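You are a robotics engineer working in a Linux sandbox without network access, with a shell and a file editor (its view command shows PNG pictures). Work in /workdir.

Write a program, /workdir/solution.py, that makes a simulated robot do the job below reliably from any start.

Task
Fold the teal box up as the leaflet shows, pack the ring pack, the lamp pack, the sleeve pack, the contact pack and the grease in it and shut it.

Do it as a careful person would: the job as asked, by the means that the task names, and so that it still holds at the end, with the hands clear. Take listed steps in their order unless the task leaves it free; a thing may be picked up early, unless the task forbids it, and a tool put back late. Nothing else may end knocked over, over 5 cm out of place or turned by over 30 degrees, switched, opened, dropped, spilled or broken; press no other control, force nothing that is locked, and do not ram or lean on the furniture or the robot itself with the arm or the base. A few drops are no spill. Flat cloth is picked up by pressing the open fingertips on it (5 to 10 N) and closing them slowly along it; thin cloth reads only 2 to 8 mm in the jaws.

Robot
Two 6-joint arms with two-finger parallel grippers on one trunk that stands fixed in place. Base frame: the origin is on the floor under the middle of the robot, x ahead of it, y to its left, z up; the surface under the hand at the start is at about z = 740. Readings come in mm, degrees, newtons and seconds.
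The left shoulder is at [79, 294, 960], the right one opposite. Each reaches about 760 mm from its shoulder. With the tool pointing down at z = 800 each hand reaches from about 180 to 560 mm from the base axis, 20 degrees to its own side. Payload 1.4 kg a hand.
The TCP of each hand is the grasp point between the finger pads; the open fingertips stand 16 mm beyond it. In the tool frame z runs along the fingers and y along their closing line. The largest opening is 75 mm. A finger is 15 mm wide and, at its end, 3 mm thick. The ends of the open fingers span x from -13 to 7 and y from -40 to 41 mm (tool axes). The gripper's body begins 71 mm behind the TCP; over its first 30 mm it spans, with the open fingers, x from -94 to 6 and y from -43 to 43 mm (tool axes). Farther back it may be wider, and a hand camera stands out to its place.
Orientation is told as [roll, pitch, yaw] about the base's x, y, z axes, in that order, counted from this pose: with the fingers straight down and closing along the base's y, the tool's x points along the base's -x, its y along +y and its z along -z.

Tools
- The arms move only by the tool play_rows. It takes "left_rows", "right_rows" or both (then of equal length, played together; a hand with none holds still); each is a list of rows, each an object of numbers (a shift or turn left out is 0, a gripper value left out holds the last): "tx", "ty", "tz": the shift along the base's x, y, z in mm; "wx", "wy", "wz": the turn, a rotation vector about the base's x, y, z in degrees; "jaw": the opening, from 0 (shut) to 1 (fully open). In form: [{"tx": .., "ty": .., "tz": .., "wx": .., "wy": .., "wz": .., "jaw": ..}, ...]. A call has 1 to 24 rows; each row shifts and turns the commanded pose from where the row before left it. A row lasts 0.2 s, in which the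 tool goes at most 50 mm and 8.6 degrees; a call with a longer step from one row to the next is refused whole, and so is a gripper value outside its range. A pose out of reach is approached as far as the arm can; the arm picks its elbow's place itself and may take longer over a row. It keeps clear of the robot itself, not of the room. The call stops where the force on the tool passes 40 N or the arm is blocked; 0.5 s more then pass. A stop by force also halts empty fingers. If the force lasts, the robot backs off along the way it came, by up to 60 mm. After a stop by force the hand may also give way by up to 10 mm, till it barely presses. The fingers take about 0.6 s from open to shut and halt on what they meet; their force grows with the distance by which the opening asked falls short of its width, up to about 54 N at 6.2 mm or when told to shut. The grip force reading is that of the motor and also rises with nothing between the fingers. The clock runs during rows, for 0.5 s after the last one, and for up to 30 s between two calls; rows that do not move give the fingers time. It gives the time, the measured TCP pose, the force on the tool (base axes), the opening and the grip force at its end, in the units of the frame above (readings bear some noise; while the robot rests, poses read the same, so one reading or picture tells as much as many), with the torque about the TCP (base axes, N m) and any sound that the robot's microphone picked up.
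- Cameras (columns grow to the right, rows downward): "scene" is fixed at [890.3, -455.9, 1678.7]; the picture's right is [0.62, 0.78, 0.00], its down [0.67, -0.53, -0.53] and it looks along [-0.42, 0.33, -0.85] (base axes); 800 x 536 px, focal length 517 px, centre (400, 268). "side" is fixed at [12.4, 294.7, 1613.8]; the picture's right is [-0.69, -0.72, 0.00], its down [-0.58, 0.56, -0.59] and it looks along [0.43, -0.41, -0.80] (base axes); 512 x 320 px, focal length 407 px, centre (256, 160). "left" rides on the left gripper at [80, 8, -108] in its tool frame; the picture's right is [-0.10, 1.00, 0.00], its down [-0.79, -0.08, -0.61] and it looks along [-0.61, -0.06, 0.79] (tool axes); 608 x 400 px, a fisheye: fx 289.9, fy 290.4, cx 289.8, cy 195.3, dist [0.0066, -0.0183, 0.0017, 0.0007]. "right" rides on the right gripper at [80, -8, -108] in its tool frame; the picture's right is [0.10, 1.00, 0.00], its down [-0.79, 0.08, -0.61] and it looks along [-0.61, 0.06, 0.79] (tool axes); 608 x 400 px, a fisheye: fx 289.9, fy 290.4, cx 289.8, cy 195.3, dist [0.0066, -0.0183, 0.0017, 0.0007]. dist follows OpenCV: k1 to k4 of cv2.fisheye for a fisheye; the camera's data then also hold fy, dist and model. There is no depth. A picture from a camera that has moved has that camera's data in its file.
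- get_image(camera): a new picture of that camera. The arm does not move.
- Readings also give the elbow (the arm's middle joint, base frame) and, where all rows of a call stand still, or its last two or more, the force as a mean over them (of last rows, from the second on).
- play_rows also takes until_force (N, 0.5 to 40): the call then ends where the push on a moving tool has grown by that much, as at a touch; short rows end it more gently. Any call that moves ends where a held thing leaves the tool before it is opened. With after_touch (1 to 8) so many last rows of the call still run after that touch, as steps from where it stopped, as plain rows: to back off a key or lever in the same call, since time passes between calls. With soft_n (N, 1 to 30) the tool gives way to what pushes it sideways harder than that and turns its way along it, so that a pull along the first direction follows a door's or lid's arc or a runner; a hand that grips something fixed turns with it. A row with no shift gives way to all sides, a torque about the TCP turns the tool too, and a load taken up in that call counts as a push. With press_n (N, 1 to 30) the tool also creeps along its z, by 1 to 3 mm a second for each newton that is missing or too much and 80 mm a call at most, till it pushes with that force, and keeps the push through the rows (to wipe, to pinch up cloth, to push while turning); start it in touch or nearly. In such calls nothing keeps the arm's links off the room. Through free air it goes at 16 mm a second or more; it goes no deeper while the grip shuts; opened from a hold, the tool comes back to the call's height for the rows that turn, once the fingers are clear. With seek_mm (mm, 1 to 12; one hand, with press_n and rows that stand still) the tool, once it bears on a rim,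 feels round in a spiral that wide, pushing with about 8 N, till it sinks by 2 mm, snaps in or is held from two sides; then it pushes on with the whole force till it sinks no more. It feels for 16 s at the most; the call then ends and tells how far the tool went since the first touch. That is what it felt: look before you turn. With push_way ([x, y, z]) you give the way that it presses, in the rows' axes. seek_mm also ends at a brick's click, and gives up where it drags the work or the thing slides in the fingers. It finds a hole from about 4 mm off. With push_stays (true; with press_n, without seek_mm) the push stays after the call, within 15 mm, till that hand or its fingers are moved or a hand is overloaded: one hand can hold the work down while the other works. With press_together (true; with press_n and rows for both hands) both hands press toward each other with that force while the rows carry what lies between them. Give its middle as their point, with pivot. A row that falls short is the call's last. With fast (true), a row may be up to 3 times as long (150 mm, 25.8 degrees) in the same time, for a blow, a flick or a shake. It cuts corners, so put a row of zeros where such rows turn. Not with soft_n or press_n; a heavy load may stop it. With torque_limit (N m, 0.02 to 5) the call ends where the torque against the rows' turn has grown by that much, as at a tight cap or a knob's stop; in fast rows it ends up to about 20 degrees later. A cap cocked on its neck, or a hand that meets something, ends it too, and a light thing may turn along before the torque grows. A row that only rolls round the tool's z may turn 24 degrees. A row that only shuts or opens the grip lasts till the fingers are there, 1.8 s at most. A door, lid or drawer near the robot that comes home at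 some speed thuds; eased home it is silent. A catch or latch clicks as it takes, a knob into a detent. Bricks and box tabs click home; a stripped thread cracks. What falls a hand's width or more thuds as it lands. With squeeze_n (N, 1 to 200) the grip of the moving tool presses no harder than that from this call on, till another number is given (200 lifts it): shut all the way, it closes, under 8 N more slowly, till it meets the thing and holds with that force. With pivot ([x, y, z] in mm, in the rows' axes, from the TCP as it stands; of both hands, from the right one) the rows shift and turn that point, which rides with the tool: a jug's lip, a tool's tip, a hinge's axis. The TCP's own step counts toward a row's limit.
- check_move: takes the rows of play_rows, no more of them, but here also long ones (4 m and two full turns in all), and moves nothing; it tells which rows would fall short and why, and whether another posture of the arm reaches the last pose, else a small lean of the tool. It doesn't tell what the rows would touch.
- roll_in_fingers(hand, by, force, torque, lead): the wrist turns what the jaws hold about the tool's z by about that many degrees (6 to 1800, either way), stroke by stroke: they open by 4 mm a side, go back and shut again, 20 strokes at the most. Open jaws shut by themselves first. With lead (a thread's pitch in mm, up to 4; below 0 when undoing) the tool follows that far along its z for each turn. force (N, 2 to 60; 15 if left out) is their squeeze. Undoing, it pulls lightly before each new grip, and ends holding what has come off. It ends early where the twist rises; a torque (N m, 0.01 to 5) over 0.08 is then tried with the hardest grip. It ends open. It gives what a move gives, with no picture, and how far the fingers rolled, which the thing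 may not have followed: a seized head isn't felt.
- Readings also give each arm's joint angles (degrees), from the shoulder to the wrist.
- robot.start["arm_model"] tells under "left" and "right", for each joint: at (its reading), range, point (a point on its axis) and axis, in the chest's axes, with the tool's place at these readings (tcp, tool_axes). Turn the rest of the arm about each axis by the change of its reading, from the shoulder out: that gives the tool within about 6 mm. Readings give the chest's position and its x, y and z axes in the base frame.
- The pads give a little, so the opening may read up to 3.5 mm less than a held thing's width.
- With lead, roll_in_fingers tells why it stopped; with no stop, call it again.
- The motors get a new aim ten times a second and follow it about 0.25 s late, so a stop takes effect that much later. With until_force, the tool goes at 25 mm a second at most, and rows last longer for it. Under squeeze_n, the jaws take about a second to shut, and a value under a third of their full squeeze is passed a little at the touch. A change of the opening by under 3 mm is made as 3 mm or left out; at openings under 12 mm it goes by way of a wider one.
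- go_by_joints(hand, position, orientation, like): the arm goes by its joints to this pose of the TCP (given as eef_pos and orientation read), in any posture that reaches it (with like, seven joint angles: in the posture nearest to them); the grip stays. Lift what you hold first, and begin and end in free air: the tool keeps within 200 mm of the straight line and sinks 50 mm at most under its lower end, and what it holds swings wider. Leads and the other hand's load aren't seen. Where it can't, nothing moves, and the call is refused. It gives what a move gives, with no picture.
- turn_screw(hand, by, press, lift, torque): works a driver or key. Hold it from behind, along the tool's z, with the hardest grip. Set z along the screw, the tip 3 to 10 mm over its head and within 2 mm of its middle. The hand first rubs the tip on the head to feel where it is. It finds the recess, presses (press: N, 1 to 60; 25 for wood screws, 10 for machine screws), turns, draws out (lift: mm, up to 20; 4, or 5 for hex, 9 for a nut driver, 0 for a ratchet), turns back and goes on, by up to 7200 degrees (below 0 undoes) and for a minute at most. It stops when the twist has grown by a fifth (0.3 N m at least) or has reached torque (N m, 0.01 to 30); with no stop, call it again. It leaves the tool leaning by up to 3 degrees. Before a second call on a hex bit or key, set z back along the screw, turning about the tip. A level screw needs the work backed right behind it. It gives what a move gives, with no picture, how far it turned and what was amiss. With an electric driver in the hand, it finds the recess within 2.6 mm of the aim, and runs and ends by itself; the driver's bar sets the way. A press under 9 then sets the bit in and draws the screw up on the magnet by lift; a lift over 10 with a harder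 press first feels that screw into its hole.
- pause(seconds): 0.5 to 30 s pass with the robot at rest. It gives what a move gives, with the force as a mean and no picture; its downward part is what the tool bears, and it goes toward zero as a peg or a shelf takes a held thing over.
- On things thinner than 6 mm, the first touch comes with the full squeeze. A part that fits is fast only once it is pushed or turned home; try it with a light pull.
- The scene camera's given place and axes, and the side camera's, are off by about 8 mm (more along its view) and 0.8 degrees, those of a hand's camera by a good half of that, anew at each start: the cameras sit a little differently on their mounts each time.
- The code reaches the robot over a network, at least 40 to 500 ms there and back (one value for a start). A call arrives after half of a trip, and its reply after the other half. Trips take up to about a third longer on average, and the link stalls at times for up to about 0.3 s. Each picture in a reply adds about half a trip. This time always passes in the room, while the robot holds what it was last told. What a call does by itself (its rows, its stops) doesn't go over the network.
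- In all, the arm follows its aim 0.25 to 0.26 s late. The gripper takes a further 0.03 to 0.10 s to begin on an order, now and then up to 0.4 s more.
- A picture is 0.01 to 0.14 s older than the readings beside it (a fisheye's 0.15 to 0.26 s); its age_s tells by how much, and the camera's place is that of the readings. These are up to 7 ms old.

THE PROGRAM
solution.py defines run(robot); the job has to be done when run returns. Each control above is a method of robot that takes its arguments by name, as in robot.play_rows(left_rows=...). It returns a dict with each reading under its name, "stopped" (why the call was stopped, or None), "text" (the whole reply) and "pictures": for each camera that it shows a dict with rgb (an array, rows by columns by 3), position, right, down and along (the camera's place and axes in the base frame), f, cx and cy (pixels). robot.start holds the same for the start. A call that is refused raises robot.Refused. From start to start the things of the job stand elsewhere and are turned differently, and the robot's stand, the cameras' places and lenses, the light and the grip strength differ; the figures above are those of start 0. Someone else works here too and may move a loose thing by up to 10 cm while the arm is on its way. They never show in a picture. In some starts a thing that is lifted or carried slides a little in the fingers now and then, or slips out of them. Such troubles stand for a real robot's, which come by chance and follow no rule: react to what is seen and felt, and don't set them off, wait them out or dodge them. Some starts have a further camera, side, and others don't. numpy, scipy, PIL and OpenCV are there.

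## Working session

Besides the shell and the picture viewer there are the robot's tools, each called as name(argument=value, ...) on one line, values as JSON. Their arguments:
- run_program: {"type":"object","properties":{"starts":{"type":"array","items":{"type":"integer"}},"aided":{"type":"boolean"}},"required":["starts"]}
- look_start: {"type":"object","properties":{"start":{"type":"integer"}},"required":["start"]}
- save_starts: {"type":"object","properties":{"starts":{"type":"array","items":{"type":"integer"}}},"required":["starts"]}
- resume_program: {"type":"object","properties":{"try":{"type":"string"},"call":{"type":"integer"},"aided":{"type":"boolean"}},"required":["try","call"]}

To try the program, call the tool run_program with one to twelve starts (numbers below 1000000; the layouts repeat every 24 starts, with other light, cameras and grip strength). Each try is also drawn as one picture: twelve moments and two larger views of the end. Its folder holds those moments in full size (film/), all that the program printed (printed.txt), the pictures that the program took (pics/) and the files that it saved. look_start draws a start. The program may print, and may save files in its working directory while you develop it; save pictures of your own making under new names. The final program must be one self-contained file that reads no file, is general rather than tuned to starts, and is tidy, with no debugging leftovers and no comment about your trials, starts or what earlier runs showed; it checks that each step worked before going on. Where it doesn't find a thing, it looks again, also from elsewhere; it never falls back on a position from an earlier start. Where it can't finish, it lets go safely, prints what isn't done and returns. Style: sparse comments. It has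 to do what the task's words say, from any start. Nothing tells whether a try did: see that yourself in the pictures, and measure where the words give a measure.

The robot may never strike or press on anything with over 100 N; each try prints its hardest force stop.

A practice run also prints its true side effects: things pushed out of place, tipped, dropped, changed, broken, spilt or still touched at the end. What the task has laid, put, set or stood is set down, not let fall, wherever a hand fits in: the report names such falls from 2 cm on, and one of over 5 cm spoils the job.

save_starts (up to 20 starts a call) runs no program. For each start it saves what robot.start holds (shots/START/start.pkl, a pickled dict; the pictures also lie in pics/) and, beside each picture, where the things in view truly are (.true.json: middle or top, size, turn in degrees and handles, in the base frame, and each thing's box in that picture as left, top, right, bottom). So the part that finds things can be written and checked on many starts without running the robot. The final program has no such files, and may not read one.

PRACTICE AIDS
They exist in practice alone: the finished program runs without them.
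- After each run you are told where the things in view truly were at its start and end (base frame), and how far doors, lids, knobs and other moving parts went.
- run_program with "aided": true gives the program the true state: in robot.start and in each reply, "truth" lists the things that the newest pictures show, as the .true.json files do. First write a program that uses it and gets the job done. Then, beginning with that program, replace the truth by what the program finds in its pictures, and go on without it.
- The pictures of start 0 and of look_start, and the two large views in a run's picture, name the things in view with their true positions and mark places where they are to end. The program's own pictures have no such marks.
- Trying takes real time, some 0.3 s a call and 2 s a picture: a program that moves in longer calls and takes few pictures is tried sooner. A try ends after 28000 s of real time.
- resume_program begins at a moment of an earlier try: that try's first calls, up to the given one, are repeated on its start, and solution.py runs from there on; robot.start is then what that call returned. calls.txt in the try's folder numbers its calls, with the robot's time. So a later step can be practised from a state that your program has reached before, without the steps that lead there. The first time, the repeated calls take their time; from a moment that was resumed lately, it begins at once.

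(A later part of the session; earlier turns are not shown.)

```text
truly, at the start (base frame, mm): teal box middle [486.0, -186.0, 741.0], turned 170.0 degrees; ring pack middle [543.0, 123.0, 750.0], turned -108.0 degrees; teal box inside top [486.0, -188.0, 743.0], turned 170.0 degrees; lamp pack middle [618.0, 331.0, 751.0], turned -155.0 degrees; sleeve pack middle [419.0, 131.0, 750.0], turned -66.0 degrees; contact pack middle [547.0, 244.0, 749.0], turned -49.0 degrees; grease middle [426.0, 280.0, 750.0], turned -129.0 degrees; teal box right front ear middle [379.0, -54.0, 741.0], turned to -0.0 degrees (shut 90.0, open 0.0); teal box right side middle [360.0, -165.0, 741.0], turned to 0.0 degrees (shut 90.0, open 0.0); green patch plug middle [405.0, 369.0, 745.0], turned -78.0 degrees; green patch lead middle [287.0, 403.0, 743.0]; teal box right back ear middle [341.0, -276.0, 741.0], turned to 0.0 degrees (shut 90.0, open 0.0); teal box front wall middle [505.0, -75.0, 741.0], turned to -0.0 degrees (shut 90.0, open 0.0); teal box wall top middle [510.0, -45.0, 741.0], turned to -0.0 degrees (shut 90.0, open 0.0); teal box inner wall middle [515.0, -16.0, 741.0], turned to -0.0 degrees (shut 90.0, open 0.0); green patch plug middle [382.0, 480.0, 745.0], turned -78.0 degrees
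truly, at the end (base frame, mm): teal box middle [399.0, -21.0, 741.0], turned -152.0 degrees; ring pack middle [464.0, -38.0, 753.0], turned -67.0 degrees; teal box inside top [400.0, -23.0, 743.0], turned -152.0 degrees; lamp pack middle [386.0, 5.0, 754.0], turned 119.0 degrees; sleeve pack middle [433.0, 36.0, 753.0], turned -61.0 degrees; contact pack middle [332.0, -18.0, 752.0], turned -63.0 degrees; grease middle [378.0, -74.0, 754.0], turned 69.0 degrees; green patch plug middle [405.0, 369.0, 745.0], turned -78.0 degrees; green patch lead middle [287.0, 403.0, 743.0]; green patch plug middle [382.0, 480.0, 745.0], turned -78.0 degrees; teal box wall top middle [360.0, 52.0, 795.0], turned to 82.7 degrees (shut 90.0, open 0.0); teal box left front ear middle [423.0, 87.0, 768.0], turned to 89.6 degrees (shut 90.0, open 0.0); blue patch plug middle [374.0, 526.0, 746.0], turned -78.0 degrees; teal box front wall middle [358.0, 55.0, 768.0], turned to 89.5 degrees (shut 90.0, open 0.0); teal box inner wall middle [362.0, 49.0, 769.0], turned to 96.4 degrees (shut 90.0, open 0.0); teal box lid flap middle [364.0, 45.0, 768.0], turned to 86.2 degrees (shut 90.0, open 0.0)
truly, parts that move: teal box right front ear turns from 90 (shut) to 0 (open) degrees: -0 at the start, -29.1 to 137.9 on the way, 89.6 at the end; teal box right side turns from 90 (shut) to 0 (open) degrees: 0 at the start, -0.1 to 148.6 on the way, 89.6 at the end; teal box right back ear turns from 90 (shut) to 0 (open) degrees: 0 at the start, -28.3 to 172 on the way, 90.8 at the end; teal box front wall turns from 90 (shut) to 0 (open) degrees: -0 at the start, -0.2 to 90.6 on the way, 89.5 at the end; teal box wall top turns from 90 (shut) to 0 (open) degrees: -0 at the start, -0.2 to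 96.7 on the way, 82.7 at the end; teal box inner wall turns from 90 (shut) to 0 (open) degrees: -0 at the start, -0 to 109.5 on the way, 96.4 at the end; teal box right lid wing turns from 90 (shut) to 0 (open) degrees: 0 at the start, 0 to 171.8 on the way, 96 at the end; teal box back wall turns from 90 (shut) to 0 (open) degrees: -0 at the start, -2.8 to 90.5 on the way, 88.8 at the end

start 254: the program ran to its end; ended at 818 s after 471 calls; force stops 0; side effects: none; picture: runs/078_start254/film.png
truly, at the start (base frame, mm): teal box middle [517.0, -199.0, 741.0], turned 176.0 degrees; ring pack middle [683.0, 53.0, 750.0], turned 177.0 degrees; teal box inside top [517.0, -200.0, 743.0], turned 176.0 degrees; lamp pack middle [401.0, -9.0, 753.0], turned 179.0 degrees; sleeve pack middle [557.0, 163.0, 750.0], turned 120.0 degrees; contact pack middle [461.0, 76.0, 749.0], turned 48.0 degrees; grease middle [344.0, 97.0, 750.0], turned 171.0 degrees; blue patch plug middle [387.0, 531.0, 746.0], turned -78.0 degrees; purple patch plug middle [376.0, 576.0, 746.0], turned -78.0 degrees; blue patch lead middle [290.0, 453.0, 743.0]; teal box right front ear middle [397.0, -77.0, 741.0], turned to 0.0 degrees (shut 90.0, open 0.0); teal box right side middle [389.0, -190.0, 741.0], turned to 0.0 degrees (shut 90.0, open 0.0); blue patch plug middle [410.0, 420.0, 746.0], turned -78.0 degrees; green patch plug middle [417.0, 374.0, 745.0], turned -78.0 degrees; teal box right back ear middle [382.0, -302.0, 741.0], turned to 0.0 degrees (shut 90.0, open 0.0); green patch lead middle [323.0, 297.0, 743.0]
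truly, at the end (base frame, mm): teal box middle [314.0, -68.0, 741.0], turned -111.0 degrees; ring pack middle [366.0, -29.0, 753.0], turned 158.0 degrees; teal box inside top [316.0, -69.0, 743.0], turned -111.0 degrees; lamp pack middle [283.0, -58.0, 754.0], turned 159.0 degrees; sleeve pack middle [298.0, -5.0, 753.0], turned 159.0 degrees; contact pack middle [262.0, -111.0, 752.0], turned -20.0 degrees; grease middle [330.0, -129.0, 754.0], turned -14.0 degrees; green patch lead middle [323.0, 297.0, 743.0]; green patch plug middle [417.0, 374.0, 745.0], turned -78.0 degrees; green patch plug middle [440.0, 263.0, 745.0], turned -78.0 degrees; blue patch plug middle [410.0, 420.0, 746.0], turned -78.0 degrees; blue patch lead middle [290.0, 453.0, 743.0]; teal box right lid wing middle [454.0, -223.0, 839.0], turned to 98.6 degrees (shut 90.0, open 0.0); teal box right side middle [277.0, -163.0, 768.0], turned to 89.0 degrees (shut 90.0, open 0.0); teal box right back ear middle [364.0, -165.0, 769.0], turned to 93.4 degrees (shut 90.0, open 0.0); teal box left side middle [351.0, 27.0, 768.0], turned to 89.3 degrees (shut 90.0, open 0.0)
truly, parts that move: teal box right front ear turns from 90 (shut) to 0 (open) degrees: 0 at the start, -29.1 to 140.5 on the way, 89.6 at the end; teal box right side turns from 90 (shut) to 0 (open) degrees: 0 at the start, 0 to 148.5 on the way, 89 at the end; teal box right back ear turns from 90 (shut) to 0 (open) degrees: 0 at the start, -28.4 to 172 on the way, 93.4 at the end; teal box right lid wing turns from 90 (shut) to 0 (open) degrees: 0 at the start, 0 to 172 on the way, 98.6 at the end; teal box back wall turns from 90 (shut) to 0 (open) degrees: -0 at the start, -2.7 to 38.8 on the way, 35.4 at the end; teal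 box lid turns from 90 (shut) to 0 (open) degrees: 0 at the start, -2.5 to 19.1 on the way, 1.1 at the end; teal box inner wall turns from 90 (shut) to 0 (open) degrees: 0 at the start, 0 to 109.8 on the way, 95.8 at the end; teal box front wall turns from 90 (shut) to 0 (open) degrees: -0 at the start, -0.1 to 90.5 on the way, 89.5 at the end
shutting the lid: a pose was out of reach
shutting the lid: a pose was out of reach
shutting the lid: a pose was out of reach
shutting the lid: a pose was out of reach
Not done: shutting the lid (it failed every time), and all that comes after it.

start 255: the program ran to its end; ended at 198 s after 128 calls; force stops 0; side effects: none; picture: runs/078_start255/film.png
truly, at the start (base frame, mm): teal box middle [499.0, -259.0, 741.0], turned -180.0 degrees; ring pack middle [597.0, -6.0, 750.0], turned 24.0 degrees; teal box inside top [499.0, -261.0, 743.0], turned -180.0 degrees; lamp pack middle [647.0, 90.0, 751.0], turned 167.0 degrees; sleeve pack middle [483.0, 88.0, 750.0], turned 42.0 degrees; contact pack middle [269.0, 0.0, 749.0], turned 45.0 degrees; grease middle [314.0, 134.0, 750.0], turned 101.0 degrees; teal box right front ear middle [370.0, -147.0, 741.0], turned to -0.0 degrees (shut 90.0, open 0.0); teal box right side middle [371.0, -260.0, 741.0], turned to 0.0 degrees (shut 90.0, open 0.0); green patch plug middle [405.0, 227.0, 745.0], turned -78.0 degrees; green patch lead middle [287.0, 261.0, 743.0]; teal box front wall middle [498.0, -146.0, 741.0], turned to -0.0 degrees (shut 90.0, open 0.0); teal box wall top middle [498.0, -116.0, 741.0], turned to -0.0 degrees (shut 90.0, open 0.0); teal box inner wall middle [498.0, -86.0, 741.0], turned to -0.0 degrees (shut 90.0, open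 0.0); teal box right back ear middle [372.0, -373.0, 741.0], turned to 0.0 degrees (shut 90.0, open 0.0); green patch plug middle [382.0, 339.0, 745.0], turned -78.0 degrees
truly, at the end (base frame, mm): teal box middle [499.0, -259.0, 741.0], turned -180.0 degrees; ring pack middle [597.0, -6.0, 750.0], turned 24.0 degrees; teal box inside top [499.0, -261.0, 743.0], turned -180.0 degrees; lamp pack middle [647.0, 90.0, 751.0], turned 167.0 degrees; sleeve pack middle [505.0, 120.0, 750.0], turned -22.0 degrees; contact pack middle [269.0, 0.0, 749.0], turned 45.0 degrees; grease middle [314.0, 134.0, 750.0], turned 101.0 degrees; green patch plug middle [382.0, 339.0, 745.0], turned -78.0 degrees; green patch lead middle [287.0, 261.0, 743.0]; teal box right back ear middle [372.0, -373.0, 741.0], turned to 0.0 degrees (shut 90.0, open 0.0); blue patch plug middle [374.0, 384.0, 746.0], turned -78.0 degrees; green patch plug middle [405.0, 227.0, 745.0], turned -78.0 degrees; teal box right lid wing middle [383.0, -485.0, 741.0], turned to 0.0 degrees (shut 90.0, open 0.0); blue patch lead middle [255.0, 418.0, 743.0]; teal box right side middle [371.0, -260.0, 741.0], turned to 0.0 degrees (shut 90.0, open 0.0); blue patch plug middle [351.0, 496.0, 746.0], turned -78.0 degrees
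truly, parts that move: teal box right front ear turns from 90 (shut) to 0 (open) degrees: -0 at the start, -0 to -0 on the way, -0 at the end; teal box right side turns from 90 (shut) to 0 (open) degrees: 0 at the start, 0 to 0 on the way, 0 at the end; teal box front wall turns from 90 (shut) to 0 (open) degrees: -0 at the start, -0 to -0 on the way, -0 at the end; teal box wall top turns from 90 (shut) to 0 (open) degrees: -0 at the start, -0 to -0 on the way, -0 at the end; teal box inner wall turns from 90 (shut) to 0 (open) degrees: -0 at the start, -0 to -0 on the way, -0 at the end; teal box right back ear turns from 90 (shut) to 0 (open) degrees: 0 at the start, 0 to 0 on the way, 0 at the end; teal box right lid wing turns from 90 (shut) to 0 (open) degrees: 0 at the start, 0 to 0 on the way, 0 at the end; teal box back wall turns from 90 (shut) to 0 (open) degrees: -0 at the start, -0 to -0 on the way, -0 at the end
clearing the table: a pose was out of reach
clearing the table: a pose was out of reach
clearing the table: a pose was out of reach
clearing the table: a pose was out of reach
clearing the table: a pose was out of reach
Not done: clearing the table (it failed every time), and all that comes after it.

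start 258: the program ran to its end; ended at 706 s after 394 calls; force stops 0; side effects: none; picture: runs/078_start258/film.png
truly, at the start (base frame, mm): teal box middle [506.0, -183.0, 741.0], turned -157.0 degrees; ring pack middle [388.0, 179.0, 750.0], turned -68.0 degrees; teal box inside top [506.0, -185.0, 743.0], turned -157.0 degrees; lamp pack middle [520.0, 99.0, 751.0], turned -173.0 degrees; sleeve pack middle [394.0, 67.0, 750.0], turned 46.0 degrees; contact pack middle [625.0, 222.0, 749.0], turned 28.0 degrees; grease middle [278.0, 76.0, 750.0], turned 1.0 degrees; teal box right front ear middle [344.0, -129.0, 741.0], turned to -0.0 degrees (shut 90.0, open 0.0); teal box inner wall middle [439.0, -24.0, 741.0], turned to -0.0 degrees (shut 90.0, open 0.0); teal box wall top middle [450.0, -51.0, 741.0], turned to -0.0 degrees (shut 90.0, open 0.0); teal box front wall middle [462.0, -79.0, 741.0], turned to -0.0 degrees (shut 90.0, open 0.0); green patch plug middle [405.0, 298.0, 745.0], turned -78.0 degrees; green patch lead middle [287.0, 332.0, 743.0]; teal box right side middle [387.0, -233.0, 741.0], turned to 0.0 degrees (shut 90.0, open 0.0); green patch plug middle [382.0, 410.0, 745.0], turned -78.0 degrees; blue patch plug middle [374.0, 455.0, 746.0], turned -78.0 degrees
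truly, at the end (base frame, mm): teal box middle [411.0, -30.0, 741.0], turned -150.0 degrees; teal box inside top [412.0, -31.0, 743.0], turned -150.0 degrees; lamp pack middle [396.0, -3.0, 754.0], turned 122.0 degrees; contact pack middle [353.0, -35.0, 752.0], turned -59.0 degrees; grease middle [394.0, -84.0, 754.0], turned -113.0 degrees; green patch lead middle [287.0, 332.0, 743.0]; green patch plug middle [405.0, 298.0, 745.0], turned -78.0 degrees; green patch plug middle [382.0, 410.0, 745.0], turned -78.0 degrees; blue patch plug middle [374.0, 455.0, 746.0], turned -78.0 degrees; blue patch lead middle [255.0, 489.0, 743.0]; teal box left front ear middle [431.0, 79.0, 768.0], turned to 89.6 degrees (shut 90.0, open 0.0); teal box wall top middle [369.0, 43.0, 795.0], turned to 83.6 degrees (shut 90.0, open 0.0); teal box front wall middle [367.0, 45.0, 768.0], turned to 89.5 degrees (shut 90.0, open 0.0); teal box inner wall middle [371.0, 39.0, 769.0], turned to 95.6 degrees (shut 90.0, open 0.0); teal box lid flap middle [373.0, 35.0, 769.0], turned to 86.7 degrees (shut 90.0, open 0.0); blue patch plug middle [351.0, 567.0, 746.0], turned -78.0 degrees
truly, parts that move: teal box right front ear turns from 90 (shut) to 0 (open) degrees: -0 at the start, -22.4 to 138 on the way, 89.6 at the end; teal box inner wall turns from 90 (shut) to 0 (open) degrees: -0 at the start, -0 to 109.9 on the way, 95.6 at the end; teal box wall top turns from 90 (shut) to 0 (open) degrees: -0 at the start, -0.2 to 96.5 on the way, 83.6 at the end; teal box front wall turns from 90 (shut) to 0 (open) degrees: -0 at the start, -0.3 to 90.6 on the way, 89.5 at the end; teal box right side turns from 90 (shut) to 0 (open) degrees: 0 at the start, 0 to 145.9 on the way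, 89.6 at the end; teal box right back ear turns from 90 (shut) to 0 (open) degrees: 0 at the start, -21.1 to 172 on the way, 93.6 at the end; teal box right lid wing turns from 90 (shut) to 0 (open) degrees: 0 at the start, 0 to 172 on the way, 99.2 at the end; teal box back wall turns from 90 (shut) to 0 (open) degrees: -0 at the start, -2.8 to 90 on the way, 90 at the end

start 259: the program ran to its end; ended at 559 s after 265 calls; force stops 1, the hardest at 40 N; side effects: none; picture: runs/078_start259/film.png
truly, at the start (base frame, mm): teal box middle [499.0, -243.0, 741.0], turned -171.0 degrees; ring pack middle [547.0, 10.0, 750.0], turned -5.0 degrees; teal box inside top [499.0, -245.0, 743.0], turned -171.0 degrees; lamp pack middle [668.0, 81.0, 751.0], turned -96.0 degrees; sleeve pack middle [580.0, 156.0, 750.0], turned -138.0 degrees; contact pack middle [395.0, -5.0, 749.0], turned -141.0 degrees; grease middle [442.0, 129.0, 750.0], turned -89.0 degrees; teal box right front ear middle [355.0, -153.0, 741.0], turned to -0.0 degrees (shut 90.0, open 0.0); blue patch lead middle [255.0, 418.0, 743.0]; teal box right side middle [373.0, -264.0, 741.0], turned to 0.0 degrees (shut 90.0, open 0.0); blue patch plug middle [351.0, 496.0, 746.0], turned -78.0 degrees; purple patch plug middle [341.0, 541.0, 746.0], turned -78.0 degrees; blue patch plug middle [374.0, 384.0, 746.0], turned -78.0 degrees; teal box wall top middle [476.0, -102.0, 741.0], turned to -0.0 degrees (shut 90.0, open 0.0); teal box front wall middle [481.0, -132.0, 741.0], turned to -0.0 degrees (shut 90.0, open 0.0); teal box inner wall middle [472.0, -73.0, 741.0], turned to -0.0 degrees (shut 90.0, open 0.0)
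truly, at the end (base frame, mm): teal box middle [431.0, -202.0, 742.0], turned -172.0 degrees; ring pack middle [294.0, 122.0, 750.0], turned -72.0 degrees; teal box inside top [431.0, -204.0, 743.0], turned -172.0 degrees; lamp pack middle [668.0, 81.0, 751.0], turned -96.0 degrees; sleeve pack middle [580.0, 156.0, 750.0], turned -138.0 degrees; contact pack middle [368.0, 166.0, 749.0], turned 156.0 degrees; grease middle [498.0, 153.0, 751.0], turned 173.0 degrees; teal box right lid wing middle [348.0, -441.0, 748.0], turned to 0.1 degrees (shut 90.0, open 0.0); green patch lead middle [287.0, 261.0, 743.0]; green patch plug middle [382.0, 339.0, 745.0], turned -78.0 degrees; teal box right back ear middle [368.0, -308.0, 771.0], turned to 65.9 degrees (shut 90.0, open 0.0); blue patch plug middle [374.0, 384.0, 746.0], turned -78.0 degrees; green patch plug middle [405.0, 227.0, 745.0], turned -78.0 degrees; blue patch lead middle [255.0, 418.0, 743.0]; teal box lid middle [464.0, -421.0, 748.0], turned to 4.5 degrees (shut 90.0, open 0.0); teal box right side middle [328.0, -218.0, 768.0], turned to 83.5 degrees (shut 90.0, open 0.0)
truly, parts that move: teal box right front ear turns from 90 (shut) to 0 (open) degrees: -0 at the start, -21.2 to 138.2 on the way, 78.9 at the end; teal box right side turns from 90 (shut) to 0 (open) degrees: 0 at the start, 0 to 145.1 on the way, 83.5 at the end; teal box wall top turns from 90 (shut) to 0 (open) degrees: -0 at the start, -5.9 to 97.5 on the way, 24.8 at the end; teal box front wall turns from 90 (shut) to 0 (open) degrees: -0 at the start, -0.4 to 90.6 on the way, 40.4 at the end; teal box inner wall turns from 90 (shut) to 0 (open) degrees: -0 at the start, -0 to 91.7 on the way, 48.5 at the end; teal box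 right back ear turns from 90 (shut) to 0 (open) degrees: 0 at the start, -19.2 to 125.2 on the way, 65.9 at the end; teal box right lid wing turns from 90 (shut) to 0 (open) degrees: 0 at the start, 0 to 0.1 on the way, 0.1 at the end; teal box back wall turns from 90 (shut) to 0 (open) degrees: -0 at the start, -2.5 to 3.6 on the way, -0 at the end
rolling the front wall over: stopped in row 3 (left hand): the force on the tool passed its limit at 40 N (the readings are from after the stop); the commanded pose is now the measured one
rolling the front wall over: the front wall fell back
rolling the front wall over: the front wall fell back
Not done: rolling the front wall over (it failed every time), and all that comes after it.

start 262: the program ran to its end; ended at 803 s after 381 calls; force stops 0; side effects: none; picture: runs/078_start262/film.png
truly, at the start (base frame, mm): teal box middle [514.0, -161.0, 741.0], turned 175.0 degrees; ring pack middle [541.0, 224.0, 750.0], turned 53.0 degrees; teal box inside top [514.0, -162.0, 743.0], turned 175.0 degrees; lamp pack middle [420.0, 229.0, 751.0], turned 116.0 degrees; sleeve pack middle [346.0, 43.0, 750.0], turned 21.0 degrees; contact pack middle [543.0, 108.0, 749.0], turned -44.0 degrees; grease middle [313.0, 160.0, 750.0], turned 113.0 degrees; teal box right side middle [386.0, -150.0, 741.0], turned to 0.0 degrees (shut 90.0, open 0.0); teal box right front ear middle [396.0, -38.0, 741.0], turned to -0.0 degrees (shut 90.0, open 0.0); green patch plug middle [405.0, 369.0, 745.0], turned -78.0 degrees; teal box right back ear middle [377.0, -262.0, 741.0], turned to 0.0 degrees (shut 90.0, open 0.0); green patch lead middle [287.0, 403.0, 743.0]; teal box front wall middle [523.0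, -48.0, 741.0], turned to -0.0 degrees (shut 90.0, open 0.0); teal box wall top middle [526.0, -18.0, 741.0], turned to -0.0 degrees (shut 90.0, open 0.0); teal box inner wall middle [528.0, 11.0, 741.0], turned to -0.0 degrees (shut 90.0, open 0.0); teal box back wall middle [505.0, -274.0, 741.0], turned to -0.0 degrees (shut 90.0, open 0.0)
truly, at the end (base frame, mm): teal box middle [409.0, -31.0, 741.0], turned -150.0 degrees; ring pack middle [475.0, -36.0, 753.0], turned -59.0 degrees; teal box inside top [410.0, -32.0, 743.0], turned -150.0 degrees; lamp pack middle [395.0, -3.0, 754.0], turned 122.0 degrees; contact pack middle [347.0, -34.0, 752.0], turned -60.0 degrees; grease middle [392.0, -86.0, 754.0], turned -5.0 degrees; green patch plug middle [405.0, 369.0, 745.0], turned -78.0 degrees; green patch lead middle [287.0, 403.0, 743.0]; green patch plug middle [382.0, 480.0, 745.0], turned -78.0 degrees; teal box left front ear middle [430.0, 78.0, 768.0], turned to 89.6 degrees (shut 90.0, open 0.0); teal box wall top middle [367.0, 41.0, 795.0], turned to 84.7 degrees (shut 90.0, open 0.0); teal box front wall middle [366.0, 44.0, 768.0], turned to 89.5 degrees (shut 90.0, open 0.0); teal box inner wall middle [369.0, 38.0, 769.0], turned to 94.5 degrees (shut 90.0, open 0.0); teal box lid flap middle [371.0, 34.0, 772.0], turned to 87.6 degrees (shut 90.0, open 0.0); blue patch lead middle [255.0, 559.0, 743.0]; teal box right back ear middle [388.0, -138.0, 768.0], turned to 92.9 degrees (shut 90.0, open 0.0)
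truly, parts that move: teal box right side turns from 90 (shut) to 0 (open) degrees: 0 at the start, -0.3 to 147.9 on the way, 89.8 at the end; teal box right front ear turns from 90 (shut) to 0 (open) degrees: -0 at the start, -27.8 to 136.7 on the way, 89.6 at the end; teal box right back ear turns from 90 (shut) to 0 (open) degrees: 0 at the start, -27 to 172 on the way, 92.9 at the end; teal box front wall turns from 90 (shut) to 0 (open) degrees: -0 at the start, -0.3 to 90.5 on the way, 89.5 at the end; teal box wall top turns from 90 (shut) to 0 (open) degrees: -0 at the start, -0.2 to 97.4 on the way, 84.7 at the end; teal box inner wall turns from 90 (shut) to 0 (open) degrees: -0 at the start, -0 to 109.7 on the way, 94.5 at the end; teal box back wall turns from 90 (shut) to 0 (open) degrees: -0 at the start, -2.8 to 38.6 on the way, 38.6 at the end; teal box right lid wing turns from 90 (shut) to 0 (open) degrees: 0 at the start, 0 to 172 on the way, 99 at the end
```

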